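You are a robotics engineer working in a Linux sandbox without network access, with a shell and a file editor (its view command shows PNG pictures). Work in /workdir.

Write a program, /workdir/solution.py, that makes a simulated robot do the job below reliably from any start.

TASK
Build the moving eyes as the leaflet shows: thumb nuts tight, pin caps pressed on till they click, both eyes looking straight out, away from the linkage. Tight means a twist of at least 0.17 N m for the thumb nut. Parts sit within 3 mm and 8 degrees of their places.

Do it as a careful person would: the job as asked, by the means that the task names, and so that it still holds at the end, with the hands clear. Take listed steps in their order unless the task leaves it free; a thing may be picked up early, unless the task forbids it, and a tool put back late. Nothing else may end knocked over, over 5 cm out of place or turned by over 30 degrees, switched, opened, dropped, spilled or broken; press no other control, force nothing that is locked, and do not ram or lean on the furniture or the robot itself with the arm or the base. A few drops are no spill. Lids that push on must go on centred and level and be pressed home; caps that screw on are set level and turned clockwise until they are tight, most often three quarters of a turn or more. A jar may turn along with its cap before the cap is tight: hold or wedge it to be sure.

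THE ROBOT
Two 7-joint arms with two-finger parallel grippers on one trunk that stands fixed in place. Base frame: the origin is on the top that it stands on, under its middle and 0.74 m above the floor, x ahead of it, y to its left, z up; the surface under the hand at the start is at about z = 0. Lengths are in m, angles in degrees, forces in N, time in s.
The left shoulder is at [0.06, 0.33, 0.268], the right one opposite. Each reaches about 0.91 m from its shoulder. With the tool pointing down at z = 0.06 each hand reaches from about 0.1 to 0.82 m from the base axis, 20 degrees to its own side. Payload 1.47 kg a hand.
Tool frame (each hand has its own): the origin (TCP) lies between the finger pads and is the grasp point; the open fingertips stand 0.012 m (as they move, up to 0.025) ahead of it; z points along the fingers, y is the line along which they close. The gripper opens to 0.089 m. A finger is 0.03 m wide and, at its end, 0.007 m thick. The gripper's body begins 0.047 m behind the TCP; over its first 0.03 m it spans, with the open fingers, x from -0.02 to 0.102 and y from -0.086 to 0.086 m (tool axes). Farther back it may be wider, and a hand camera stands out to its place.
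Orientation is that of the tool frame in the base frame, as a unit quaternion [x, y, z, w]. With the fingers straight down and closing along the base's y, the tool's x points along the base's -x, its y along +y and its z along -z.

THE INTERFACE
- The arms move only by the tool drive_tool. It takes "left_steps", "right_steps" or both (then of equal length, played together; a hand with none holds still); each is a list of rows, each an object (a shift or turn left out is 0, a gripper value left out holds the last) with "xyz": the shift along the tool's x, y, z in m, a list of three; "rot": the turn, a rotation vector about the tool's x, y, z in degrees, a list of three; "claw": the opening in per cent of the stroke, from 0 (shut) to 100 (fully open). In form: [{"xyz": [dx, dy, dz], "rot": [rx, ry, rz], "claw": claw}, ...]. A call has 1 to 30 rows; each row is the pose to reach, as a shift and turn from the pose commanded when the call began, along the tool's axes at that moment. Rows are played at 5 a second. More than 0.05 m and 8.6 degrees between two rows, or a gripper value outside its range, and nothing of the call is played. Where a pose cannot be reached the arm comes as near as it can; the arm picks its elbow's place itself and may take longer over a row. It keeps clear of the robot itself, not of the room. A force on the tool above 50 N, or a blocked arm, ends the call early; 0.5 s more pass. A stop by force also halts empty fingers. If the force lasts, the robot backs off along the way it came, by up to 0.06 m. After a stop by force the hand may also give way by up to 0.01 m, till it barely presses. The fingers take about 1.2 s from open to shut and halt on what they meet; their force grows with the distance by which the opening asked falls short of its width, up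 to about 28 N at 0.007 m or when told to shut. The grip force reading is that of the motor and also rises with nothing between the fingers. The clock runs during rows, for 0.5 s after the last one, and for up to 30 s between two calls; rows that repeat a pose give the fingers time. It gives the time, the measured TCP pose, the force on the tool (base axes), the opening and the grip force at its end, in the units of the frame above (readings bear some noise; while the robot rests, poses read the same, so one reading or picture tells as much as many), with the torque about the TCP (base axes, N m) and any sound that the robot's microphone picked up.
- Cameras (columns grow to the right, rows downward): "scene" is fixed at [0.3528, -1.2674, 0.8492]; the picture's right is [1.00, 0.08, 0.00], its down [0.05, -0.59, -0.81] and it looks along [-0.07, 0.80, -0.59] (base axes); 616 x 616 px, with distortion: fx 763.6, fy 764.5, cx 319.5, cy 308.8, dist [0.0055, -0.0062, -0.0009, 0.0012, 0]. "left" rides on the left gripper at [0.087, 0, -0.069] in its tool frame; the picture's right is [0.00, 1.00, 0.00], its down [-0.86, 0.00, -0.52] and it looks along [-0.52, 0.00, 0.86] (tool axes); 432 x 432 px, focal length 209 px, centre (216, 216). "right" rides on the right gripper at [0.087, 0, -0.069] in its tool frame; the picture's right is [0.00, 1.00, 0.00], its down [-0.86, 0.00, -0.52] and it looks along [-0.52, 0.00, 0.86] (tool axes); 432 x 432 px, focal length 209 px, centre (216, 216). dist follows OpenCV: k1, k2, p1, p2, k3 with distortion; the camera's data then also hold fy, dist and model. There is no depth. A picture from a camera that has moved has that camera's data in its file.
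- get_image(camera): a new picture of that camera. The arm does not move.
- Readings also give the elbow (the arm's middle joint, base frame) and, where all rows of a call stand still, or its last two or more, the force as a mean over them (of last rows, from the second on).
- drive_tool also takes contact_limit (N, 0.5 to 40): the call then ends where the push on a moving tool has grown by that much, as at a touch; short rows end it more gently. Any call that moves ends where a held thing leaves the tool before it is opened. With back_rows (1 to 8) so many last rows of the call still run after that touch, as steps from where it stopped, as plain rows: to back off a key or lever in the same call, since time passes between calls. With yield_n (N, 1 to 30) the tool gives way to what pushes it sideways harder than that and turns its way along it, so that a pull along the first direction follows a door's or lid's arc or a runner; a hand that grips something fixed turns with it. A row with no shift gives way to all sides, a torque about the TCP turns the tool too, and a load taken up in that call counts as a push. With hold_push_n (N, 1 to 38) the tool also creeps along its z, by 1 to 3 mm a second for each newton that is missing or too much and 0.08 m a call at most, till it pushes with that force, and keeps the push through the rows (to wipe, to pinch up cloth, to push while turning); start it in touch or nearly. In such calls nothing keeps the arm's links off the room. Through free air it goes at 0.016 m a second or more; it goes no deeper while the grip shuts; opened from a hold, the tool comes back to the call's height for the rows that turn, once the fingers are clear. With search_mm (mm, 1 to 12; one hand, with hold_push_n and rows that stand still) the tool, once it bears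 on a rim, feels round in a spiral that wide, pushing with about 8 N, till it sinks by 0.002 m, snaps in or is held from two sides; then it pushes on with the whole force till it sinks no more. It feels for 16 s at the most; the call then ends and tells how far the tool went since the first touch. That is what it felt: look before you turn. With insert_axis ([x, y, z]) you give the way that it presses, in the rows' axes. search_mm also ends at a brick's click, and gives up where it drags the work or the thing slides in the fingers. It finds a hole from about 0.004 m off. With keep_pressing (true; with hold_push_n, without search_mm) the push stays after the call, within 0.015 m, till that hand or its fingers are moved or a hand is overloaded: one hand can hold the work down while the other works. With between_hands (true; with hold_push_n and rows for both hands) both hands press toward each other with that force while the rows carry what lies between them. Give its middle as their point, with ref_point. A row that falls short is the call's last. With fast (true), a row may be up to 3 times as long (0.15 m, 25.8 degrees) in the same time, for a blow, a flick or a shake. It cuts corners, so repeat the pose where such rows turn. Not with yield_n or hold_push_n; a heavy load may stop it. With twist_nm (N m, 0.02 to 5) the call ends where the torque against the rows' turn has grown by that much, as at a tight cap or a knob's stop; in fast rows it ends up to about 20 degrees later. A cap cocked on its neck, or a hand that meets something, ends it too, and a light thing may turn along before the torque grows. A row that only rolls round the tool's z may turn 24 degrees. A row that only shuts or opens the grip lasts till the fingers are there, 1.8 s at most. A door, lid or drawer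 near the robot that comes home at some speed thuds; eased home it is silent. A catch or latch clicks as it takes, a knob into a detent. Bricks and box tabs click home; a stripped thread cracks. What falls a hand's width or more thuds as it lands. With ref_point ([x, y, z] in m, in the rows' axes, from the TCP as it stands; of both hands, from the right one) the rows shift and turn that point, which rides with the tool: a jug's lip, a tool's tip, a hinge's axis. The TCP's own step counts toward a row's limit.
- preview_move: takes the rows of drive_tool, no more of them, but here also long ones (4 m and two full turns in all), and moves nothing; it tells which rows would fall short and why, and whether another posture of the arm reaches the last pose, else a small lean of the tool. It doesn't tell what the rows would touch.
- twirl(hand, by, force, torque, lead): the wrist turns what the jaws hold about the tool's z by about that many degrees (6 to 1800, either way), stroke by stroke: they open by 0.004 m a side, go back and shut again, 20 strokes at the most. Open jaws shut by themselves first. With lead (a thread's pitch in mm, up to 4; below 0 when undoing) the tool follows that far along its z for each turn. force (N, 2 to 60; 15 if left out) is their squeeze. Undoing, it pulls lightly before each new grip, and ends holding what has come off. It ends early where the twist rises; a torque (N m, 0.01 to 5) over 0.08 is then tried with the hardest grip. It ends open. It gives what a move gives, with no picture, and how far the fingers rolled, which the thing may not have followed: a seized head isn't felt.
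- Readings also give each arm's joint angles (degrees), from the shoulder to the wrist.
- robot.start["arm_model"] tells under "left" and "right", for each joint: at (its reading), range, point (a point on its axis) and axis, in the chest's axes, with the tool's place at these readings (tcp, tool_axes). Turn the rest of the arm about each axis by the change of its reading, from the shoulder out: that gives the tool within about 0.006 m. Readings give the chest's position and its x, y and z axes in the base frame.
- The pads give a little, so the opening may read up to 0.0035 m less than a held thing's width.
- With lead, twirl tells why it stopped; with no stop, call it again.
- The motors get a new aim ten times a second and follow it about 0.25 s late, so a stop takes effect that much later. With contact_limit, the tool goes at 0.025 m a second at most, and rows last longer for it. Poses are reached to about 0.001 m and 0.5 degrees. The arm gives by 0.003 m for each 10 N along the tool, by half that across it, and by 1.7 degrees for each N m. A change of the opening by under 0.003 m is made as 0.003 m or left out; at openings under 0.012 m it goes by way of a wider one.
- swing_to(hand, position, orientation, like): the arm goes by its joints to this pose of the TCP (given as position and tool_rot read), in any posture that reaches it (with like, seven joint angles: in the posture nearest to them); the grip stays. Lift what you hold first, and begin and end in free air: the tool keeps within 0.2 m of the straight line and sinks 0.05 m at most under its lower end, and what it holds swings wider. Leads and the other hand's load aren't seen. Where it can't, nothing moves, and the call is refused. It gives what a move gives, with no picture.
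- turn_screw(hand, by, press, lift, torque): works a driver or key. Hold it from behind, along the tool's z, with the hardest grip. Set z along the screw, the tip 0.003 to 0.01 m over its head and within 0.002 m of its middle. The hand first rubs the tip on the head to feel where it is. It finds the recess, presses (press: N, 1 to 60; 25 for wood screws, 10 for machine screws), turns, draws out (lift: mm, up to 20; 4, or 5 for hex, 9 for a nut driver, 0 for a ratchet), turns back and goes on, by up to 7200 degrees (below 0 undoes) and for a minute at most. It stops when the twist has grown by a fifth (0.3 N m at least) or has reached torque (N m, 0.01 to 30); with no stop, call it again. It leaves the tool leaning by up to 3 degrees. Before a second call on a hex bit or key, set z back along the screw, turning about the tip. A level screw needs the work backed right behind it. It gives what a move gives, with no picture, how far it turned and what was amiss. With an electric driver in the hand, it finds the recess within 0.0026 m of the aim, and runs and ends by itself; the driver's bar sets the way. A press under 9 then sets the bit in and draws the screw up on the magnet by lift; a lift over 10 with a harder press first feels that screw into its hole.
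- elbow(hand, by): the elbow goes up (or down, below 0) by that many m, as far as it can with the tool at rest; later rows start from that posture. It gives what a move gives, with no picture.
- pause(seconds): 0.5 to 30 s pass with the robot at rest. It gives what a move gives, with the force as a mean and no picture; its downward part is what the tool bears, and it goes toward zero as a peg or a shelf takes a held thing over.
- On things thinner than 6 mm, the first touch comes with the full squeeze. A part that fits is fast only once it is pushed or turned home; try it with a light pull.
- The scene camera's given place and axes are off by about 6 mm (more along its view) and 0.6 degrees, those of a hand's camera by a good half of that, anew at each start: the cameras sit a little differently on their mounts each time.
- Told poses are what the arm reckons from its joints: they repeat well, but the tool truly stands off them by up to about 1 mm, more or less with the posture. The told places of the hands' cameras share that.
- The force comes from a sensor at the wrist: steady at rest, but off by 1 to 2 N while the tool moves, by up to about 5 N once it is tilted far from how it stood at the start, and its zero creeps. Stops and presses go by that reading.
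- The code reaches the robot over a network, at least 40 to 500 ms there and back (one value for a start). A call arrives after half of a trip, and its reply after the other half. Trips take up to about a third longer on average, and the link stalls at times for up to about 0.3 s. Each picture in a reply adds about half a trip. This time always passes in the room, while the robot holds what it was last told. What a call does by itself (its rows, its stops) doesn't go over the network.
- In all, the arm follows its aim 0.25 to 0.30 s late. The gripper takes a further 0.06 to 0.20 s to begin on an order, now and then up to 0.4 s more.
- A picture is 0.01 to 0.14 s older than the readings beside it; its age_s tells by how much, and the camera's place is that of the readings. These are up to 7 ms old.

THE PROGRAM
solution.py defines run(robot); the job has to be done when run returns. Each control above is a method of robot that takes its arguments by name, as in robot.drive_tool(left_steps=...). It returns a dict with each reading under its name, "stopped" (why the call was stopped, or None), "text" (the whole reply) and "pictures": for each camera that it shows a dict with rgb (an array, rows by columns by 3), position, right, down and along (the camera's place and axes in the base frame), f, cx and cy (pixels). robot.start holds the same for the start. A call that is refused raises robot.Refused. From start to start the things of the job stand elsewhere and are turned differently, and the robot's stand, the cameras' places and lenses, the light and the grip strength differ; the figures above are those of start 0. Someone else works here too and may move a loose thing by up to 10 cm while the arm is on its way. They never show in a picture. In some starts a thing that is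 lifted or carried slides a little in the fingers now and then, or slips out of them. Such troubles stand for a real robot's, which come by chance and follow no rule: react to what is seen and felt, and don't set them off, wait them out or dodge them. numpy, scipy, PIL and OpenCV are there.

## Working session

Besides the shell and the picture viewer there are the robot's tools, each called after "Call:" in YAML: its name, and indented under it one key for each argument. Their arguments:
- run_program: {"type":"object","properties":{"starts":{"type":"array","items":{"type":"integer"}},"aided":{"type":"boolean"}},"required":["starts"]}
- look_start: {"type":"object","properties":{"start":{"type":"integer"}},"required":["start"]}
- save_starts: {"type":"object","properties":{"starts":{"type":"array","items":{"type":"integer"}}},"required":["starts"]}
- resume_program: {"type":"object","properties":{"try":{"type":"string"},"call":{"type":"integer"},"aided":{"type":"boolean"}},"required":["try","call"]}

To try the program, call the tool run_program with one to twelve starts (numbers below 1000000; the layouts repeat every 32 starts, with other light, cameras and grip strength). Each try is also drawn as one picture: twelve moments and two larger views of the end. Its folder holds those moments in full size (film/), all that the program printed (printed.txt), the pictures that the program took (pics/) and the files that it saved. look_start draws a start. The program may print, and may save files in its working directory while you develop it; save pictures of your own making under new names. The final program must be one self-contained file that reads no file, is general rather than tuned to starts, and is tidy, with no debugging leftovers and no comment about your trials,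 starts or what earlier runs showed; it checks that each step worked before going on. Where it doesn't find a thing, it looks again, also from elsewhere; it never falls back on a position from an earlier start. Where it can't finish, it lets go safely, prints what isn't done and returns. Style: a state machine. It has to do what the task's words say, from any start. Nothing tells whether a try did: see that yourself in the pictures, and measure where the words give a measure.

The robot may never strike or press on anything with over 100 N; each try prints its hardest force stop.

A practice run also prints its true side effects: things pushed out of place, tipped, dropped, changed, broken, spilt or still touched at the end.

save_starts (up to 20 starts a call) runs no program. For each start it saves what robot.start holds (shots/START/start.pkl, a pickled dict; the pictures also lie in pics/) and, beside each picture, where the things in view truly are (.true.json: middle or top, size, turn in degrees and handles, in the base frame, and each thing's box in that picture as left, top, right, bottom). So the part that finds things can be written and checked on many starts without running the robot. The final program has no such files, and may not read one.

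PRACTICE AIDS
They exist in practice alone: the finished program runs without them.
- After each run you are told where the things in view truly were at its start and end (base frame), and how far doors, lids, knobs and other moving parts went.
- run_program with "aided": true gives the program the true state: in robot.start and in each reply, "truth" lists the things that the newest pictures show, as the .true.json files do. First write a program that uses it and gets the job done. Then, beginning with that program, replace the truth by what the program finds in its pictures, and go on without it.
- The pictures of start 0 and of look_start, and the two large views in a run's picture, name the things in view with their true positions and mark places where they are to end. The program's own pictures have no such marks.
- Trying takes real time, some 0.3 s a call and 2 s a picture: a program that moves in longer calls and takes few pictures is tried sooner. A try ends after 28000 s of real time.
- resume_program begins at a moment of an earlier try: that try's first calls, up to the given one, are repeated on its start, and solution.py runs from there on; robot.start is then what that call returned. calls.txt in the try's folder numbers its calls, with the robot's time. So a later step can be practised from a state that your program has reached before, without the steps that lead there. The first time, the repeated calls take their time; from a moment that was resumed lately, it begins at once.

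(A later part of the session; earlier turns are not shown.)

```bash
cd /workdir && cat src/j_table.py src/k_bench.py
```

```text
# ---------------------------------------------------------------- the bare table and what stands on it

def pixel_grid(view):
    rows, columns = np.mgrid[:view.rgb.shape[0], :view.rgb.shape[1]]
    return np.dstack([columns, rows])


def in_front(view, floor):
    """A mask of the pixels that show the table's level, before the leaflets and not far off."""
    ground = view.on_level(pixel_grid(view), 0.0)
    behind = carry(inverse(floor), ground)[..., 1]
    return (behind < -0.02) & (behind > -0.5) & (np.linalg.norm(ground - view.eye, axis=2) < 0.7) & ~view.blocked


def table_tint(views, floor):
    """The commonest tint before the leaflets, as a camera renders it."""
    tints = np.vstack([cv2.GaussianBlur(view.colour, (0, 0), 2)[in_front(view, floor)][:, 1:] for view in views])
    counts, *ticks = np.histogram2d(*tints.T, bins=100, range=[(-0.25, 0.25)] * 2)
    peak = np.unravel_index(ndimage.gaussian_filter(counts, 1).argmax(), counts.shape)
    return np.median(tints[np.linalg.norm(tints - [ticks[0][peak[0]], ticks[1][peak[1]]], axis=1) < 0.015], axis=0)


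def smooth_table(view, tint, floor, hidden):
    """A mask of the wide, smooth stretches that have the table's tint."""
    slope = np.sqrt(cv2.GaussianBlur(view.slopes[..., 2], (0, 0), 0.7))
    likely = (np.linalg.norm(cv2.GaussianBlur(view.colour, (0, 0), 1.2)[..., 1:] - tint, axis=2) < 0.04) & ~hidden
    front = in_front(view, floor) & likely
    if not front.any():
        return front
    smooth = likely & (slope < 0.012 + 1.6 * np.median(slope[front]))
    labels, count = ndimage.label(grown(~grown(~smooth, 1), 1))
    areas = np.bincount(labels[front], minlength=count + 1) * (view.eye[2] / view.f) ** 2
    areas[0] = 0
    return (areas > 0.003)[labels]


class Scene:
    """A view split into the bare table and the patches that stand out from it."""

    def __init__(self, view, tint, floor, hidden):
        self.view, self.hidden = view, hidden
        smooth = smooth_table(view, tint, floor, hidden)
        weighted = np.dstack([view.colour, np.ones(smooth.shape)]).astype(np.float32) * smooth[..., None]
        spread_out = sum(weight * cv2.GaussianBlur(weighted, (0, 0), size) for size, weight in ((4, 1), (20, 0.01)))
        self.contrast = view.colour - spread_out[..., :3] / np.maximum(spread_out[..., 3:], 1e-9)
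        alike = np.linalg.norm(self.contrast * [1, 1.6, 1.6], axis=2) < 0.13
        self.table = ndimage.binary_propagation(smooth, mask=smooth | (alike & grown(smooth, 5) & ~hidden))

    def patches(self):
        """Yields a mask for each patch of a part's size that lies mostly amid the table."""
        rest = ndimage.binary_fill_holes(~self.table & ~self.hidden)
        labels, _ = ndimage.label(grown(~grown(~rest, 1), 1))
        for label, window in enumerate(ndimage.find_objects(labels), 1):
            rows, columns = np.nonzero(labels[window] == label)
            points = self.view.on_level(np.c_[columns + window[1].start, rows + window[0].start], 0.008)
            if len(points) > 20 and 0.009 < np.ptp(points, axis=0).max() < 0.135:
                mask = labels == label
                if self.table[grown(mask, 4) & ~grown(mask, 2)].mean() > 0.45:
                    yield mask, points


def foot_line(views, tints, floor):
    """The floor frame, refined by where the bare table ends at the leaflets."""
    rims = []
    for view in views:
        scene = Scene(view, tints[view.hand], floor, view.blocked)
        points = view.on_level(pixel_grid(view)[grown(scene.table, 1) & ~scene.table & ~view.blocked], 0.0)
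        rims.append(points[(abs(carry(inverse(floor), points)[:, 1]) < 0.03) & (np.linalg.norm(points - view.eye, axis=1) < 0.6)])
    refined, count = leaning_plane(np.vstack(rims), yaw_of(floor) + np.arange(-4, 4.1, 0.2), 1.5 * MM)
    return refined if count > 150 else floor


# ---------------------------------------------------------------- telling the parts

@dataclasses.dataclass(eq=False)
class Part:
    """A part as it was seen."""
    kind: Kind
    pose: np.ndarray
    merit: float = 1.0      # how well its model matched, from 0 to 1
    range: float = 0.0      # how far it was from the camera

    @property
    def trust(self):
        return self.merit - 0.6 * self.range


def paint_misfit(kind, contrast):
    """How far a colour, given against the table's, lies from a kind's paint; a glint bleaches metal."""
    paint, (darkest, lightest) = np.array(kind.paint[:2]), kind.paint[2:]
    glint = contrast[0] > 0.3 and kind in (NUT, STRAP)
    share = np.clip(contrast[1:] @ paint / (paint @ paint + 1e-9), 0.0 if glint else 0.4, 1.5)
    return max(np.linalg.norm(contrast[1:] - share * paint), 0.5 * (darkest - contrast[0]), 0.5 * (contrast[0] - lightest))


def toward_iris(view, T, others=()):
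    """An eyeball's pose, turned about its own axis to where the picture shows the green iris."""
    ball = EYE.shape.solids[0]
    around, up = np.meshgrid(np.radians(np.arange(0, 360, 3)), np.radians(np.arange(-30, 80, 3)))
    normals = np.dstack([np.cos(up) * np.cos(around), np.cos(up) * np.sin(around), np.sin(up)]).reshape(-1, 3)
    points = carry(T, ball.centre + ball.radius * normals)
    sight = view.eye - points
    facing = (normals @ T[:3, :3].T * sight).sum(1) / np.linalg.norm(sight, axis=1)
    weights = np.cos(up).ravel() * facing * (facing > 0.2) * view.unhidden(points, others)
    if not weights.any():
        return T
    colour = view.sample(view.colour, view.project(points))
    colour = colour - np.median(colour[weights > 0], axis=0)
    iris = np.clip(np.maximum(-colour[:, 1] / 0.08, -colour[:, 0] - 0.3), 0, 1) - 0.4
    turns = np.arange(0, 360, 2)
    gazes = np.c_[np.cos(np.radians(turns)), np.sin(np.radians(turns)), np.zeros(len(turns))]
    scores = (gazes @ normals.T > 0.85) @ (weights * iris) - 0.01 * gazes @ unit(carry(inverse(T), view.eye))
    return T @ turned(z=turns[scores.argmax()])


def recognise(scene, mask, points):
    """The part that best explains a patch, or None."""
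    view, best = scene.view, None
    _, sides, heading = cv2.minAreaRect((points[:, :2] / MM).astype(np.float32))
    heading += 90 * (sides[1] > sides[0])
    for kind in KINDS:
        length = np.ptp(kind.shape.corners[:, 0]) / MM
        if paint_misfit(kind, scene.contrast[mask].mean(0)) > 0.075 or not 0.6 * length < max(sides) < 1.2 * length + 28:
            continue
        middle = view.on_level([columns.mean(), rows.mean()], 0.4 * kind.height)
        turns = (0,) if kind.round else (-9, -4, 0, 4, 9, 171, 176, 180, 184, 189)[:10 // len(kind.like)]
        T, _ = sweep([view], kind.shape, flat(*middle[:2], 0, heading), 7.5 * MM, 1.5 * MM, turns)
        T, support = fit([view], kind.shape, T, ON_TABLE)
        if kind is CRANK:
            T, support = fit([view], kind.shape, sweep([view], kind.shape, T, MM, 0.5 * MM, range(0, 360, 8))[0], ON_TABLE)
        elif kind is EYE:
            T, support = fit([view], kind.shape, toward_iris(view, T), ON_TABLE)
        cover = view.cover(kind.shape, T)
        overlap = (cover & mask).sum() / ((cover & ~scene.hidden) | mask).sum()
        merit = support * overlap * (cover & ~scene.hidden).sum() / max(cover.sum(), 1)
        if best is None or merit > best.merit:
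            best = Part(kind, flat(*T[:2, 3], 0, yaw_of(T)), merit, np.linalg.norm(view.eye - T[:3, 3]))
    return best


# ---------------------------------------------------------------- what is known of the bench

class Relief:
    """How high unknown things may stand on the table, carved down by each picture. It serves as a shape."""
    STEP = 0.01

    def __init__(self, floor, feet):
        self.cells = table_grid(self.STEP, -0.2, 0.95, -0.85, 0.85)
        self.levels = np.arange(0, 0.235, self.STEP)
        self.corners = np.array([self.cells[0, 0], self.cells[-1, -1] + UP * self.levels[-1]])
        self.bare = np.zeros(self.cells.shape[:2], bool)
        self.clear = np.zeros((len(self.levels),) + self.bare.shape, bool)
        self.clear[0] = carry(inverse(floor), self.cells)[..., 1] > -0.015
        for foot in feet:
            self.clear[0] |= np.linalg.norm(self.cells[..., :2] - foot[:2], axis=2) < 0.095
        self.field = None

    def carve(self, view, table, known):
        """Clears the space through which the view sees the table or things of known shape."""
        unknown = grown(~grown(table | known, 1), 1)
        passed = grown(~grown(unknown, 6), 6)
        pixels = view.project(self.cells)
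        self.bare |= view.inside(pixels) & (view.sample(table.astype(np.uint8), pixels) > 0)
        for clear, z in zip(self.clear, self.levels):
            pixels = view.project(self.cells + UP * z)
            clear |= view.inside(pixels) & (view.sample(passed.astype(np.uint8), pixels) > 0)
        self.field = None

    def distance(self, points):
        """How far each point lies from anything unknown."""
        if self.field is None:
            free = np.logical_or.accumulate(self.clear, axis=0)
            self.field = (ndimage.distance_transform_edt(np.pad(free, ((0, 6), (0, 0), (0, 0)), constant_values=True)) - 0.7) * self.STEP
        return ndimage.map_coordinates(self.field, ((points - self.cells[0, 0]) / self.STEP).T[::-1], order=1, mode="nearest")


class Bench:
    """The leaflets, the plate, the parts fitted to it and those that lie loose."""

    def __init__(self, floor, tints, feet):
        self.floor, self.tints = floor, tints
        self.relief = Relief(floor, feet)
        self.along = np.arange(-1.5, 1.5, 4 * MM)
        self.gaps = np.zeros((8, len(self.along)), bool)
        self.room = self.fixtures()
        self.plate = None
        self.fitted = {}
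        self.loose = []

    def fixtures(self):
        """The wall, the pole's foot and the leaflets; these stand wherever the table was not seen through their plane."""
        labels, _ = ndimage.label(self.gaps.sum(0) < 2)
        runs = [self.along[window] / MM for window, in ndimage.find_objects(labels)]
        boards = [board_shape(run[0] - 3, run[-1] + 3) for run in runs if run[-1] - run[0] > 100]
        return [(shape, self.floor) for shape in boards + [wall_shape()]] + [POLE_FOOT]

    def assembly(self, but=None):
        """The plate and the fitted parts as (shape, pose)s."""
        if self.plate is None:
            return []
        return [(PLATE, self.plate)] + [(part.kind.shape, self.plate @ part.pose)
                                        for name, part in self.fitted.items() if name != but]

    def top(self):
        """The height of the plate with what is fitted to it."""
        return max(carry(T, shape.corners)[:, 2].max() for shape, T in self.assembly())

    def around(self, but=None):
        """All that stands on the table but the leaflets and the assembly."""
        return [(self.relief, np.eye(4))] + [(part.kind.shape, part.pose) for part in self.loose if part is not but]

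    def clutter(self):
        """All that a hand has to pass over, with a block for the assembly."""
        block = [] if self.plate is None else [(Shape([box(-113, 113, -87, 87, 0, self.top() / MM, spacing=1)]), self.plate)]
        return self.around() + block

    def seat(self, step):
        """A step's place in the plate's frame, as the parts that bear it were last seen."""
        frames = [self.fitted[name].pose if name in self.fitted else np.eye(4) for name, _, _ in step.points]
        points = np.array([carry(T, (x * MM, y * MM, 0))[:2] for T, (_, x, y) in zip(frames, step.points)])
        dx, dy = points[-1] - points[0]
        yaw = math.degrees(math.atan2(dy, dx)) if len(points) > 1 else yaw_of(frames[0])
        return flat(*points.mean(0), step.z * MM, yaw + step.turn)

    def take_in(self, view, held=()):
        """Updates the loose parts, the relief and the leaflets' ends from a view; returns the parts that it shows."""
        known = np.any([np.zeros_like(view.blocked)] + [view.cover(*thing, 4) for thing in self.assembly()], axis=0)
        blocked = np.any([view.blocked] + [view.cover(*thing, 6) for thing in held], axis=0)
        scene = Scene(view, self.tints[view.hand], self.floor, known | blocked)
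        for part in list(self.loose):
            cover = view.cover(part.kind.shape, part.pose)
            if cover.sum() > 60 and scene.table[cover].mean() > 0.5:
                self.loose.remove(part)
        shown = [recognise(scene, *patch) for patch in scene.patches()]
        shown = [self.note(part) for part in shown if part and part.merit > 0.36 and part.range < 0.62]
        for part in self.loose:
            known |= view.cover(part.kind.shape, part.pose, 3)
        self.relief.carve(view, scene.table, known & ~blocked)
        heights = np.linspace(0.015, 0.12, len(self.gaps))[:, None]
        plane = np.dstack(np.broadcast_arrays(self.along, heights / math.tan(math.radians(BOARD_LEAN)), heights))
        pixels = view.project(carry(self.floor, plane))
        self.gaps |= view.inside(pixels) & (view.sample(scene.table.astype(np.uint8), pixels) > 0)
        self.room = self.fixtures()
        return shown

    def note(self, seen):
        """Enters a sighting, unless a better one of that spot is known; returns the entry that stands."""
        rivals = [part for part in self.loose if part.kind.shape.distance(
            carry(inverse(part.pose), [seen.pose[:3, 3] + UP * 4 * MM]))[0] < 0.008 or apart(part.pose, seen.pose)[0] < 0.018]
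        best = max(rivals, key=lambda part: part.trust, default=None)
        if best and best.trust > seen.trust and not (seen.merit > 0.5 and seen.range < 0.26):
            return best
        self.loose = [part for part in self.loose if part not in rivals] + [seen]
        return seen

    def follow_plate(self, views, held=()):
        """Measures the plate anew, also where it has been moved; tells whether it was seen."""
        for moved in (False, True):
            guess = find_plate(views[-1], [*self.room, *held], self.fitted.values()) if moved else self.plate
            if guess is None:
                break
            guess = flat(*guess[:2, 3], 0, yaw_of(guess))
            others = [*self.room, *held, *((part.kind.shape, guess @ part.pose) for part in self.fitted.values())]
            T, _ = sweep(views, PLATE, guess, 4 * MM, MM, (-1, 0, 1), others)
            T, support = fit(views, PLATE, T, spread(3, 3, 0.7, 0.15, 0.15, 2), others)
            if support > 0.5:
                self.plate = T
                return True
        return False

    def follow_part(self, name, views, held=()):
        """Measures a fitted part anew, within the play that it has; returns the share of its edges found."""
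        part = self.fitted[name]
        others = [*self.assembly(but=name), *held]
        sigma = spread(0.8, 0.8, 0.01, 0.01, 0.01, 0.01 if part.kind.like is ANY_TURN else 3)
        T, support = fit(views, part.kind.shape, self.plate @ part.pose, sigma, others)
        if support > 0.4:
            part.pose = inverse(self.plate) @ T
        return support
```

```bash
cd /workdir && cat src/l_plan.py
```

```text
# ---------------------------------------------------------------- choosing grasps and viewpoints

PICK_OPENING, RELEASE_OPENING, SQUEEZE = 12 * MM, 8 * MM, 8 * MM
APPROACH_HEIGHT = 0.075
LEANS = (0, 12, -12, 22, -22)


def grasp_pose(kind, hold, turn, lean):
    """The tool's pose in a part's frame. At turn 0 the camera is on its -x side; leaning pads take it near their low corner."""
    aside = 6.0 * np.sign(lean)
    tips = max(kind.tips, 1.8 + (16 - abs(aside)) * abs(math.sin(math.radians(lean))))
    return downward(hold * MM, 0, tips * MM, turn) @ turned(y=lean) @ flat(aside * MM, 0, -finger_reach(kind.width * MM))


def finger_gap(T, width, things):
    """The least gap between a hand and some (shape, pose)s, also where a pin points at a finger's face."""
    fingers = finger_shape(round(width / MM))
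    pins = [fingers.distance(carry(inverse(T) @ place, shape.corners)).min()
            for shape, place in things if isinstance(shape, Shape)]
    return min([hand_gap(T, width, things)] + pins)


@dataclasses.dataclass(eq=False)
class Move:
    """How a part is taken, and how it is turned at its place or on which free spot it is set down."""
    score: float
    part: Part
    hand: str
    hold: float
    turn: float
    lean: float
    seat_turn: float = 0.0
    spot: np.ndarray = None

    @property
    def grasp(self):
        return grasp_pose(self.part.kind, self.hold, self.turn, self.lean)


class Planner:
    """Chooses the hand, the grasp and, where one grasp cannot do both ends, a spot to change it."""

    def __init__(self, mover, bench):
        self.mover, self.bench = mover, bench

    def comfort(self, hand, T, width, things, wanted):
        """How well a hand fits in at a pose that it comes down to: from 1 down to 0, and 0 where it does not."""
        room = (hand_gap(T, width, self.bench.room) - 3 * MM) / 0.02
        if room <= 0:
            return 0.0
        ease = self.mover.ease(hand, T)
        if ease > 0:
            ease = min(ease, self.mover.ease(hand, raised(T, APPROACH_HEIGHT)), (finger_gap(T, width, things) - 0.5 * MM) / wanted)
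        return max(0.0, min(room, ease))

    def at_table(self, move, place):
        """The comfort of taking or leaving a part at a pose on the table."""
        things = self.bench.around(but=move.part) + self.bench.assembly()
        return self.comfort(move.hand, place @ move.grasp, move.part.kind.width * MM + PICK_OPENING, things, 0.01)

    def at_seat(self, move, seat):
        """The comfort of fitting a part; a nut needs room for the strokes of the wrist as well."""
        kind = move.part.kind
        T = raised(seat, (min(kind.proud, 2) + 3.5) * MM) @ turned(z=move.seat_turn) @ move.grasp
        things = self.bench.around(but=move.part) + self.bench.assembly()
        if kind is NUT and move.lean or kind is EYE and abs(wrap(move.turn - 180)) > 60:
            return 0.0
        rolls = (0, 60, 120, -60) if kind is NUT else (0,)
        return min(self.comfort(move.hand, T @ turned(z=roll), kind.width * MM + RELEASE_OPENING, things, 0.003) for roll in rolls)

    def grasps(self, part, leans):
        """The moves by which a part can be taken, the best first."""
        moves = []
        turns = range(0, 360, 15 if part.kind.round else 180)
        for hand, hold, turn, lean in itertools.product(HANDS, part.kind.holds, turns, leans):
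            move = Move(0.0, part, hand, hold, turn, lean)
            move.score = self.at_table(move, part.pose) * (1 - abs(lean) / 35)
            if move.score > 0.03:
                moves.append(move)
        return sorted(moves, key=lambda move: -move.score)

    def direct(self, grasps, seat, known):
        """The best of these grasps that also fits the part, or None; known keeps the comforts at the seat."""
        best = None
        for grasp, seat_turn in ((grasp, turn) for grasp in grasps for turn in grasp.part.kind.like):
            if best and grasp.score < best.score:
                break
            move = dataclasses.replace(grasp, seat_turn=seat_turn)
            key = move.hand, move.lean, move.hold * (-1 if seat_turn == 180 else 1), (move.turn + seat_turn) % 360
            if key not in known:
                known[key] = self.at_seat(move, seat)
            move.score = min(move.score, known[key]) - self.awkwardness(move, seat)
            if known[key] > 0.03 and (best is None or move.score > best.score):
                best = move
        return best

    def awkwardness(self, move, seat):
        """A small cost for a wrist that is far turned, and for an iris that looks away from the camera."""
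        shoulder = self.mover.rig.arms[move.hand]
        rolls = [wrap(yaw_of(T @ move.grasp) - shoulder.polar(T[:3, 3])[1])
                 for T in (move.part.pose, seat @ turned(z=move.seat_turn))]
        rolls = [wrap(roll - 180) for roll in rolls]
        cost = (abs(rolls[0]) + abs(rolls[1]) + abs(rolls[0] - rolls[1])) / 4000
        return cost + (abs(wrap(move.turn - 180)) / 300 if move.part.kind is EYE else 0.0)

    def free_spots(self, hands, near):
        """Bare spots with room around them that these hands reach well, the best first."""
        bench, cells = self.bench, self.bench.relief.cells[::2, ::2]
        bare = ndimage.distance_transform_edt(bench.relief.bare)[::2, ::2] * Relief.STEP
        cells, bare = cells[bare > 0.03], bare[bare > 0.03]
        room = np.min([shape.distance(carry(inverse(T), cells + UP * 5 * MM)) for shape, T in bench.clutter() + bench.room], axis=0)
        reach = np.min([0.24 - abs(np.linalg.norm(cells[:, :2] - self.mover.rig.arms[hand].shoulder[:2], axis=1) - 0.47)
                        for hand in hands], axis=0)
        scores = np.minimum(np.minimum(room, bare + 0.02), np.minimum(reach + 0.02, 0.085)) - 0.05 * np.linalg.norm(cells - near, axis=1)
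        spots = []
        for cell in cells[np.argsort(-np.where((room > 0.035) & (reach > 0), scores, -1))][:((room > 0.035) & (reach > 0)).sum()]:
            if len(spots) < 6 and all(np.linalg.norm(cell - spot) > 0.07 for spot in spots):
                spots.append(cell)
        return spots

    def set_down(self, move, spot, yaw):
        """The move that leaves the part on a spot, scored by how well it goes there."""
        place = flat(*spot[:2], 0, yaw)
        things = self.bench.clutter() + self.bench.room
        outline = carry(place, move.part.kind.shape.corners) + UP * 5 * MM
        gap = min(shape.distance(carry(inverse(T), outline)).min() for shape, T in things if T is not move.part.pose)
        return dataclasses.replace(move, spot=place, score=min(move.score, self.at_table(move, place), gap / 0.025))

    def relay(self, grasps, seat, known):
        """The best move that sets a part down where a second grasp can fit it, or None."""
        firsts = [move for hand in HANDS for move in [move for move in grasps if move.hand == hand][:1]]
        best = None
        for first, hands in ((first, {first.hand, hand}) for first in firsts for hand in HANDS):
            for spot in self.free_spots(hands, first.part.pose[:3, 3])[:3]:
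                for move in sorted((self.set_down(first, spot, yaw) for yaw in range(0, 360, 30)), key=lambda move: -move.score):
                    if move.score < max(0.03, best.score + 0.05 if best else 0):
                        break
                    there = dataclasses.replace(first.part, pose=move.spot)
                    onward = self.direct(self.grasps(there, LEANS[:1 if best else 3]), seat, known)
                    if onward and (best is None or min(move.score, onward.score) > best.score):
                        best = dataclasses.replace(move, score=min(move.score, onward.score))
                    if first.part.kind.like is ANY_TURN:
                        break
                if best and best.score > 0.7 * first.score:
                    return best
        return best

    def choose(self, step):
        """The best move toward a step, or None."""
        seat, known = self.bench.plate @ self.bench.seat(step), {}
        parts = sorted((part for part in self.bench.loose if part.kind is step.kind), key=lambda part: -part.trust)
        grasps, moves = {part: [] for part in parts}, []
        for leans in (LEANS[:1], LEANS[1:]):
            for part in parts:
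                grasps[part] = sorted(grasps[part] + self.grasps(part, leans), key=lambda move: -move.score)
                moves += filter(None, [self.direct(grasps[part], seat, known)])
                if any(move.score > 0.4 and move.part.merit > 0.5 for move in moves):
                    return max(moves, key=lambda move: move.score + move.part.trust)
        for part in parts:
            relay = self.relay(grasps[part], seat, known)
            if relay:
                moves.append(dataclasses.replace(relay, score=0.5 * relay.score - 0.05))
        return max(moves, key=lambda move: move.score, default=None)


class Scout:
    """Chooses where a camera should look next: at what was seen least, and where a part went missing."""

    def __init__(self, mover, bench):
        self.mover, self.bench = mover, bench
        cells = table_grid(0.03, -0.02, 0.86, -0.72, 0.72).reshape(-1, 3)
        behind = carry(inverse(bench.floor), cells)[:, 1]
        reach = np.min([np.linalg.norm(cells[:, :2] - arm.shoulder[:2], axis=1) for arm in mover.rig.arms.values()], axis=0)
        self.cells = cells[(behind < 0.09) & (behind > -0.55) & (reach > 0.09) & (reach < 0.78)]
        self.wanted = np.ones(len(self.cells))
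        self.stations = [station for hand in HANDS for station in self.stations_of(hand)]

    def in_sight(self, camera, spheres):
        """Which cells lie well within the picture from a camera pose, near and not behind the spheres."""
        x, y, z = carry(inverse(camera), self.cells).T
        across, down = abs(x) / np.maximum(z, 1e-3), y / np.maximum(z, 1e-3)
        rays = self.cells - camera[:3, 3]
        distances, offsets = np.linalg.norm(rays, axis=1), spheres[0] - camera[:3, 3]
        along = rays / distances[:, None] @ offsets.T
        behind = ((offsets ** 2).sum(1) - along ** 2 < (spheres[1] + 0.01) ** 2) & (along > 0) & (along < distances[:, None])
        framed = (across < 0.92) & (down > -0.92) & ((down < 0.15) | ((down < 0.55) & (across < 0.3)))
        return framed & (distances < 0.5) & ~behind.any(1)

    def stations_of(self, hand):
        """Yields (hand, pose, cells in sight) for high poses all over an arm's reach."""
        arm = self.mover.rig.arms[hand]
        for radius, bearing, roll in itertools.product((0.3, 0.43, 0.56), range(-90, 91, 20), (45, 110, 180, 250, 315)):
            T = flat(*arm.shoulder[:2], 0, bearing) @ downward(radius, 0, 0.29, roll)
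            if hand_gap(T, STROKE, self.bench.room) > 0.025 and self.mover.ease(hand, T) > 0.4:
                spheres = joined(self.mover.column(other(hand)), arm.spheres(arm.solve(T))[0])
                yield hand, T, self.in_sight(T @ NOMINAL_MOUNT, spheres)

    def note(self, view):
        seen = self.in_sight(view.camera, view.robot)
        seen[seen] = view.unhidden(self.cells[seen], self.bench.room + self.bench.assembly())
        self.wanted[seen] *= 0.01

    def doubt(self, point, radius):
        """Asks for new looks around a point."""
        self.wanted = np.maximum(self.wanted, 3 * np.exp(-(np.linalg.norm(self.cells[:, :2] - point[:2], axis=1) / radius) ** 2))

    def next_station(self, least=0.0):
        """Takes the most telling station off the list; None if none would show so many wanted cells."""
        weights = self.wanted * ~np.any([shape.distance(carry(inverse(T), self.cells + UP * MM)) < 0
                                         for shape, T in self.bench.room + self.bench.assembly()[:1]], axis=0)
        if self.bench.plate is not None:
            weights = weights * np.clip((0.75 - np.linalg.norm(self.cells - self.bench.plate[:3, 3], axis=1)) / 0.25, 0.02, 1)
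        gains = [weights[seen].sum() for _, _, seen in self.stations]
        if not gains or max(gains) <= least:
            return None
        hand, T, seen = self.stations.pop(int(np.argmax(gains)))
        self.wanted[seen] *= 0.6
        return hand, T
```

```bash
cd /workdir && cat src/m_job.py
```

```text
# ---------------------------------------------------------------- the job

TIGHT = 0.25            # N m
THREAD_PITCH = 1.0      # mm
MOST_PRESS = 44.0       # N
TRIES_PER_STEP = 12
LOOKS_PER_SEARCH = 14


class GiveUp(Exception):
    """The job cannot be finished."""


State = enum.Enum("State", "ORIENT FIND_PLATE CALIBRATE SURVEY CHOOSE SEARCH APPROACH GRASP SET_DOWN CARRY AIM INSERT "
                           "TIGHTEN RELEASE PRESS VERIFY RECOVER INSPECT RETIRE END")


class Job:
    """The state machine: each state is the method of its name and returns the next state."""

    def __init__(self, robot):
        self.rig = Rig(robot)
        self.mover = Mover(self.rig)
        self.bench = self.planner = self.scout = None
        self.first_views = []
        self.uncalibrated = list(HANDS)
        self.move = None
        self.in_hand = None
        self.tries = self.looks = self.insertions = 0

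    def run(self):
        state = State.ORIENT
        while state is not State.END:
            try:
                state = getattr(self, state.name.lower())()
            except Trouble as trouble:
                print(f"{self.step.name if self.step else 'end'}, {state.name.lower()}: {trouble}")
                self.tries += 1
                state = State.RECOVER if self.tries <= TRIES_PER_STEP + 3 else State.END
            except GiveUp as reason:
                print(f"Giving up: {reason}.")
                state = State.RETIRE
        undone = [step.name for step in STEPS if self.bench is None or step.name not in self.bench.fitted]
        print("Not done: " + ", ".join(undone) + "." if undone else "The moving eyes are built.")

    # ------------------------------------------------------------ helpers

    @property
    def step(self):
        """The first step of the leaflet that is not done."""
        return next((step for step in STEPS if self.bench is None or step.name not in self.bench.fitted), None)

    @property
    def hand(self):
        return self.move.hand

    @property
    def tool(self):
        return self.rig.tool(self.hand)

    def held(self):
        """The part in the hand as a list of (shape, pose)."""
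        return [] if self.in_hand is None else [(self.move.part.kind.shape, self.tool @ self.in_hand)]

    def hold(self, in_hand):
        """Notes the pose of the part in the tool's frame, or None for an empty hand."""
        self.in_hand = in_hand
        points = [] if in_hand is None else carry(in_hand, self.move.part.kind.shape.edges[::6, :3])
        self.mover.loads[self.hand] = np.reshape(points, (-1, 3))

    def travel(self, hand, goal):
        self.mover.room, self.mover.clutter = self.bench.room, self.bench.clutter()
        self.mover.travel(hand, goal)

    def look_round(self, hand):
        """Takes a picture and learns from it what lies on the table."""
        view = self.rig.look(hand)
        if self.bench.plate is not None and hand not in self.uncalibrated and visible_share(view, self.bench.plate, self.bench.room) > 0.6:
            self.bench.follow_plate([view], self.held())
        shown = self.bench.take_in(view, self.held())
        self.scout.note(view)
        self.mover.room = self.bench.room
        return view, shown

    def explore(self, least=0.0):
        """Looks from the most telling station that a hand gets to; None if there is none."""
        while station := self.scout.next_station(least):
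            try:
                self.travel(*station)
            except NoWay:
                continue
            if self.rig.width(station[0]) < 0.8 * STROKE and self.in_hand is None:
                self.rig.grip(station[0], STROKE)
            return self.look_round(station[0])[0]
        return None

    def lower(self, goal, limit):
        """Moves gently toward a pose until it is reached or the push has grown by the limit; tells whether it touched."""
        rows = self.rig.rows(self.hand, between(self.tool, goal, 4 * MM))
        return bool(self.rig.drive(self.hand, rows[:29] + rows[-1:], contact_limit=limit)["stopped"])

    def rise(self, height):
        self.rig.line(self.hand, raised(self.tool, height))

    def check_grip(self):
        if abs(self.rig.width(self.hand) - self.move.part.kind.width * MM + MM) > 3.5 * MM:
            raise Trouble(f"the fingers are {self.rig.width(self.hand) / MM:.1f} mm apart")

    def seat(self):
        """The place of the part in the hand, in the base frame."""
        return self.bench.plate @ self.bench.seat(self.step) @ turned(z=self.move.seat_turn)

    def seated_tool(self):
        """The tool's pose with the held part in its place."""
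        seat = self.seat()
        return flat(*seat[:3, 3], yaw_of(seat)) @ inverse(self.in_hand)

    # ------------------------------------------------------------ getting to know the bench

    def orient(self):
        """Finds the plane of the leaflets, and with it the wall, from small steps of both cameras."""
        points = np.zeros((0, 3))
        for roll in (0, 70, 70, 70):
            for hand in HANDS:
                start = self.rig.tool(hand)
                if roll:
                    start = start @ turned(z=-roll * np.sign(self.rig.robot.start[hand + "_joint angles"][6]))
                    start = pose(self.first_views[3 * HANDS.index(hand)].tool[:3, 3], start[:3, :3])
                    self.rig.line(hand, start)
                back = unit((self.rig.arms[hand].shoulder - start[:3, 3]) * [1, 1, 0])
                views = [self.rig.look(hand)]
                for k in (1, 2):
                    self.rig.line(hand, pose(k * (0.022 * back + 0.015 * UP)) @ start)
                    views.append(self.rig.look(hand))
                points = np.vstack([points, corner_points(views)])
                self.first_views += views
            floor, count = leaning_plane(points, np.arange(-200, 20, 0.5), 5 * MM)
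            if count >= 25:
                break
        else:
            raise GiveUp("the leaflet is not to be seen")
        self.first_views = self.first_views[2::3]
        self.lay_out(floor, None)
        return State.FIND_PLATE

    def lay_out(self, floor, plate):
        """Starts the picture of the bench afresh from the first views."""
        tints = {hand: table_tint([view for view in self.first_views if view.hand == hand], floor) for hand in HANDS}
        self.bench = Bench(floor, tints, [np.zeros(3)] + [arm.shoulder for arm in self.rig.arms.values()])
        self.bench.plate, self.mover.room = plate, self.bench.room
        self.planner, self.scout = Planner(self.mover, self.bench), Scout(self.mover, self.bench)

    def find_plate(self):
        """Looks for the plate, in the first pictures and then from elsewhere."""
        views = self.first_views if self.bench.plate is None else []
        looks = itertools.chain(views, (self.explore() for _ in range(LOOKS_PER_SEARCH)))
        found = (find_plate(view, self.bench.room, self.bench.fitted.values()) for view in looks if view)
        self.bench.plate = next((T for T in found if T is not None), None)
        if self.bench.plate is None:
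            raise GiveUp("the plate is not to be seen")
        for view in views:
            self.bench.take_in(view)
        return State.CALIBRATE

    def calibrate(self):
        """Learns how a hand's camera sits on its mount by looking at the plate from several sides."""
        if not self.uncalibrated:
            for view in self.first_views:
                view.mount = self.rig.mounts[view.hand]
            self.lay_out(foot_line(self.first_views, self.bench.tints, self.bench.floor), self.bench.plate)
            for view in self.first_views:
                self.bench.take_in(view)
                self.scout.note(view)
            return State.SURVEY
        hand, centre = self.uncalibrated[0], self.bench.plate[:3, 3]
        arm, views = self.rig.arms[hand], []
        radius, bearing = arm.polar(centre)
        middle = flat(*arm.shoulder[:2], 0, bearing) @ flat(np.clip(radius, 0.3, 0.62))
        rolls = np.array([45, 135, 225, 315])[::1 if self.rig.joints(hand)[6] > 0 else -1]
        for roll, height in zip(rolls, (0.24, 0.14, 0.21, 0.13)):
            for shift, turn, lift in itertools.product((0.03, 0.09), (0, 25, -25), (0, 0.06)):
                T = middle @ flat(yaw=roll + turn) @ downward(shift, 0, height + lift)
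                if self.planner.comfort(hand, T, STROKE, self.bench.clutter(), 0.03) > 0.3:
                    with contextlib.suppress(NoWay):
                        self.travel(hand, T)
                        views.append(self.look_round(hand)[0])
                        break
        views = [view for view in views if visible_share(view, self.bench.plate, self.bench.room) > 0.5]
        if len(views) >= 2:
            mount, plate, support = calibrate(views, self.bench.plate, self.bench.room)
            if support < 0.5:
                self.tries += 1
                if self.tries > TRIES_PER_STEP:
                    raise GiveUp("the plate does not look as it should")
                return State.FIND_PLATE
            self.rig.mounts[hand], self.bench.plate = mount, plate
            self.first_views += views
        self.uncalibrated.remove(hand)
        return State.CALIBRATE

    def survey(self):
        """Looks over the table until little of it is unseen."""
        return State.SURVEY if self.explore(least=5.0) else State.CHOOSE

    # ------------------------------------------------------------ fetching a part

    def choose(self):
        """Picks a part, a hand and a grasp for the next step."""
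        if self.step is None:
            return State.INSPECT
        if self.tries > TRIES_PER_STEP:
            raise GiveUp(f"the {self.step.name} did not go in")
        self.move = self.planner.choose(self.step)
        return State.APPROACH if self.move else State.SEARCH

    def search(self):
        """Looks again from elsewhere for a part that is missing or seems out of reach."""
        self.looks += 1
        for part in self.bench.loose:
            if part.kind is self.step.kind:
                self.scout.doubt(part.pose[:3, 3], 0.08)
        if self.looks > LOOKS_PER_SEARCH or not self.explore():
            raise GiveUp(f"no {self.step.kind.name} was found within reach")
        return State.CHOOSE

    def approach(self):
        """Goes over the part and makes sure that it still lies there."""
        move, part, kind = self.move, self.move.part, self.move.part.kind
        self.travel(self.hand, raised(part.pose @ move.grasp, APPROACH_HEIGHT))
        self.rig.grip(self.hand, kind.width * MM + PICK_OPENING)
        view, shown = self.look_round(self.hand)
        seen = [seen for seen in shown if seen.kind is kind and apart(seen.pose, part.pose)[0] < 0.02]
        if not seen:
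            T, support = fit([view], kind.shape, part.pose, ON_TABLE, self.bench.assembly())
            if part not in self.bench.loose or support < 0.55:
                self.bench.loose = [known for known in self.bench.loose if known is not part]
                self.scout.doubt(part.pose[:3, 3], 0.12)
                raise Trouble(f"the {kind.name} is not where it was")
            seen = [self.bench.note(Part(kind, T, support, 0.2))]
        turn = min(kind.like, key=lambda turn: apart(seen[0].pose @ turned(z=turn), part.pose)[1])
        seen[0].pose = seen[0].pose @ turned(z=turn)
        if kind.like is ANY_TURN:
            seen[0].pose = pose(seen[0].pose[:3, 3], part.pose[:3, :3])
        distance, angle = apart(seen[0].pose, part.pose)
        move.part = seen[0]
        if distance > 0.012 or angle > 12 or self.planner.at_table(move, move.part.pose) < min(0.3, 0.5 * move.score):
            self.tries += 0.5
            return State.CHOOSE
        return State.GRASP

    def grasp(self):
        """Goes down around the part, shuts the fingers and lifts it."""
        move, part, kind = self.move, self.move.part, self.move.part.kind
        goal = part.pose @ move.grasp
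        self.rig.line(self.hand, raised(goal, kind.height + 0.012))
        if self.lower(goal, 6) and self.tool[2, 3] > goal[2, 3] + 2 * MM:
            raise Trouble("the fingers met something on the way down")
        sigma = spread(2, 2, 0.01, 0.01, 0.01, 0.01 if kind.like is ANY_TURN else 3)
        T, support = fit([self.rig.look(self.hand)], kind.shape, part.pose, sigma, self.bench.assembly())
        if support < 0.3 or apart(T, part.pose)[0] > 4 * MM:
            raise Trouble(f"the {kind.name} is not between the fingers")
        self.rig.grip(self.hand, kind.width * MM - SQUEEZE)
        self.check_grip()
        in_hand = inverse(self.tool) @ T
        if not kind.round:
            in_hand[:3, :3] = inverse(move.grasp)[:3, :3]
        in_hand[1, 3] = 0.0
        self.bench.loose.remove(part)
        self.hold(in_hand)
        self.insertions = 0
        self.rise(0.03)
        return State.CARRY if move.spot is None else State.SET_DOWN

    def set_down(self):
        """Leaves the part on a free spot of the table."""
        kind, goal = self.move.part.kind, self.move.spot @ inverse(self.in_hand)
        self.travel(self.hand, raised(goal, 0.04))
        self.lower(raised(goal, -2 * MM), 4)
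        self.bench.note(Part(kind, self.move.spot, 0.6, 0.3))
        self.rig.grip(self.hand, kind.width * MM + PICK_OPENING)
        self.hold(None)
        self.rise(APPROACH_HEIGHT)
        self.look_round(self.hand)
        self.tries += 1
        return State.CHOOSE

    # ------------------------------------------------------------ fitting it

    def measure(self):
        """Takes a picture and measures the held part, the plate and the parts that bear the place."""
        self.check_grip()
        view, kind = self.rig.look(self.hand), self.move.part.kind
        sigma = spread(1.5, 1.5, 0.5, 0.3, 0.3, 0.01 if kind.like is ANY_TURN else 2)
        T, support = fit([view], kind.shape, self.tool @ self.in_hand, sigma)
        if support > 0.3:
            self.hold(inverse(self.tool) @ T)
        if not self.bench.follow_plate([view], self.held()):
            raise Trouble("the plate is not where it was")
        for name in {name for name, _, _ in self.step.points} - {"plate"}:
            self.bench.follow_part(name, [view], self.held())

    def carry(self):
        """Takes the part over the plate, a little aside so that the camera sees its place."""
        goal = self.seated_tool()
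        lift = max(self.bench.top() + 0.016 - self.seat()[2, 3], (self.step.kind.entry + 16) * MM)
        beside = [raised(goal, lift) @ flat(y=side * 0.026) for side in (1, -1, 0)]
        comforts = [self.planner.comfort(self.hand, T, self.rig.width(self.hand), [], 1.0e-3) for T in beside]
        self.travel(self.hand, beside[int(np.argmax(np.minimum(comforts, [0.5, 0.5, 0.1])))])
        self.measure()
        return State.CARRY if apart(self.seated_tool(), goal)[0] > 0.015 else State.AIM

    def aim(self):
        """Brings the part just over its pins and lines it up with them."""
        hover = raised(self.seated_tool(), (self.step.kind.entry + 4) * MM)
        self.rig.follow(self.hand, thinned([self.tool, raised(hover, self.tool[2, 3] - hover[2, 3]), hover], 0.02))
        self.measure()
        self.rig.line(self.hand, raised(self.seated_tool(), (self.step.kind.entry + 2) * MM))
        return State.INSERT

    def insert(self):
        """Lowers the part; where it bears on a rim, feels for the hole."""
        kind = self.step.kind
        goal = raised(self.seated_tool(), kind.proud * MM)
        self.lower(raised(goal, -3 * MM), 5)
        if self.tool[2, 3] - goal[2, 3] > 2 * MM or kind is NUT:
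            self.rig.drive(self.hand, [{}] * 5, hold_push_n=8 if kind is NUT else 12, search_mm=3)
        if self.tool[2, 3] - goal[2, 3] < 2.5 * MM:
            return State.TIGHTEN if kind is NUT else State.RELEASE
        self.insertions += 1
        self.rig.line(self.hand, raised(goal, (kind.entry + 12) * MM))
        if self.insertions >= 3:
            raise Trouble(f"the {kind.name} does not go down")
        return State.CARRY

    def tighten(self):
        """Runs the nut down its stud until it is tight."""
        self.hold(None)
        for _ in range(4):
            reply = self.rig.call("twirl", hand=self.hand, by=1080, lead=THREAD_PITCH, torque=TIGHT)
            if reply["stopped"]:
                break
        if "torque asked" not in (reply["stopped"] or ""):
            raise Trouble(f"the nut did not get tight: {reply['stopped']}")
        return State.RELEASE

    def release(self):
        """Opens the fingers and lifts them off the part."""
        kind = self.step.kind
        self.rig.grip(self.hand, kind.width * MM + RELEASE_OPENING)
        self.hold(None)
        self.rise(0.016 if kind is CAP else 0.05)
        return State.PRESS if kind is CAP else State.VERIFY

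    def press(self):
        """Presses the cap with the shut fingertips, keeping them over the pin, until it clicks."""
        seat = self.seat()
        goal = flat(*seat[:2, 3], seat[2, 3] + CAP.height + finger_reach(0), yaw_of(self.tool) + 180) @ DOWN @ turned(y=self.move.lean)
        self.rig.line(self.hand, raised(goal, 0.012))
        self.rig.grip(self.hand, 0.0)
        idle = self.rig.force(self.hand)
        self.lower(raised(goal, -2 * MM), 4)
        anchor, pushed, clicked = self.tool[:3, 3], np.zeros(3), "heard" in self.rig.state
        while not clicked and (self.rig.force(self.hand) - idle)[2] < MOST_PRESS - 5 and pushed[2] > -0.026:
            step = (anchor - self.tool[:3, 3]) * [1, 1, 0] - 1.5 * MM * UP
            pushed += step
            reply = self.rig.drive(self.hand, [{"xyz": (step @ self.tool[:3, :3]).tolist()}])
            clicked = "snap" in str(reply.get("heard"))
            if reply["stopped"]:
                break
        depth = self.tool[2, 3] - goal[2, 3]
        self.rig.drive(self.hand, [{"xyz": (k * -pushed / 3 @ self.tool[:3, :3]).tolist()} for k in (1, 2, 3)])
        self.rise(0.04)
        if not clicked and depth > 1.5 * MM:
            raise Trouble("the cap did not click")
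        return State.VERIFY

    def verify(self):
        """Looks whether the part sits in its place."""
        step, view = self.step, self.rig.look(self.hand)
        if not self.bench.follow_plate([view]):
            raise Trouble("the plate is not where it was")
        seat = self.seat()
        sigma = spread(1.5, 1.5, 0.3, 0.3, 0.3, 0.01 if step.kind.like is ANY_TURN else 4)
        T, support = fit([view], step.kind.shape, seat, sigma, self.bench.assembly())
        distance, angle = apart(T, seat)
        if support < 0.3 or distance > 2.8 * MM or angle > 7:
            raise Trouble(f"the {step.kind.name} is not seen in its place")
        T = inverse(self.bench.plate) @ T
        self.bench.fitted[step.name] = Part(step.kind, flat(*T[:2, 3], step.z * MM, yaw_of(T)))
        self.tries = self.looks = 0
        print(f"The {step.name} is in its place.")
        return State.CHOOSE

    # ------------------------------------------------------------ troubles and the end

    def recover(self):
        """Gets the hand clear after a trouble and takes stock."""
        if self.bench is None:
            raise GiveUp("the arms do not move")
        if self.move is None:
            return State.CALIBRATE if self.bench.plate is not None else State.FIND_PLATE
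        kind = self.move.part.kind
        if self.in_hand is not None and self.rig.width(self.hand) > kind.width * MM - 4.5 * MM:
            self.rise(max(0.0, self.bench.top() + 0.016 - (self.tool @ self.in_hand)[2, 3]))
            moves = [self.planner.set_down(dataclasses.replace(self.move, score=1.0), spot, yaw)
                     for spot in self.planner.free_spots([self.hand], self.tool[:3, 3])[:3] for yaw in range(0, 360, 45)]
            self.move = max(moves, key=lambda move: move.score)
            return State.SET_DOWN
        if self.in_hand is not None:
            self.scout.doubt(self.tool[:3, 3], 0.12)
        self.hold(None)
        self.rise(max(0.0, 0.13 - self.tool[2, 3]))
        self.look_round(self.hand)
        return State.CHOOSE

    def inspect(self):
        return State.RETIRE

    def retire(self):
        """Lifts the hands clear of the work."""
        for hand in HANDS:
            T = self.rig.tool(hand)
            with contextlib.suppress(Trouble):
                self.travel(hand, self.mover.via(hand, T, 0.25, True))
        return State.END


def run(robot):
    Job(robot).run()
```

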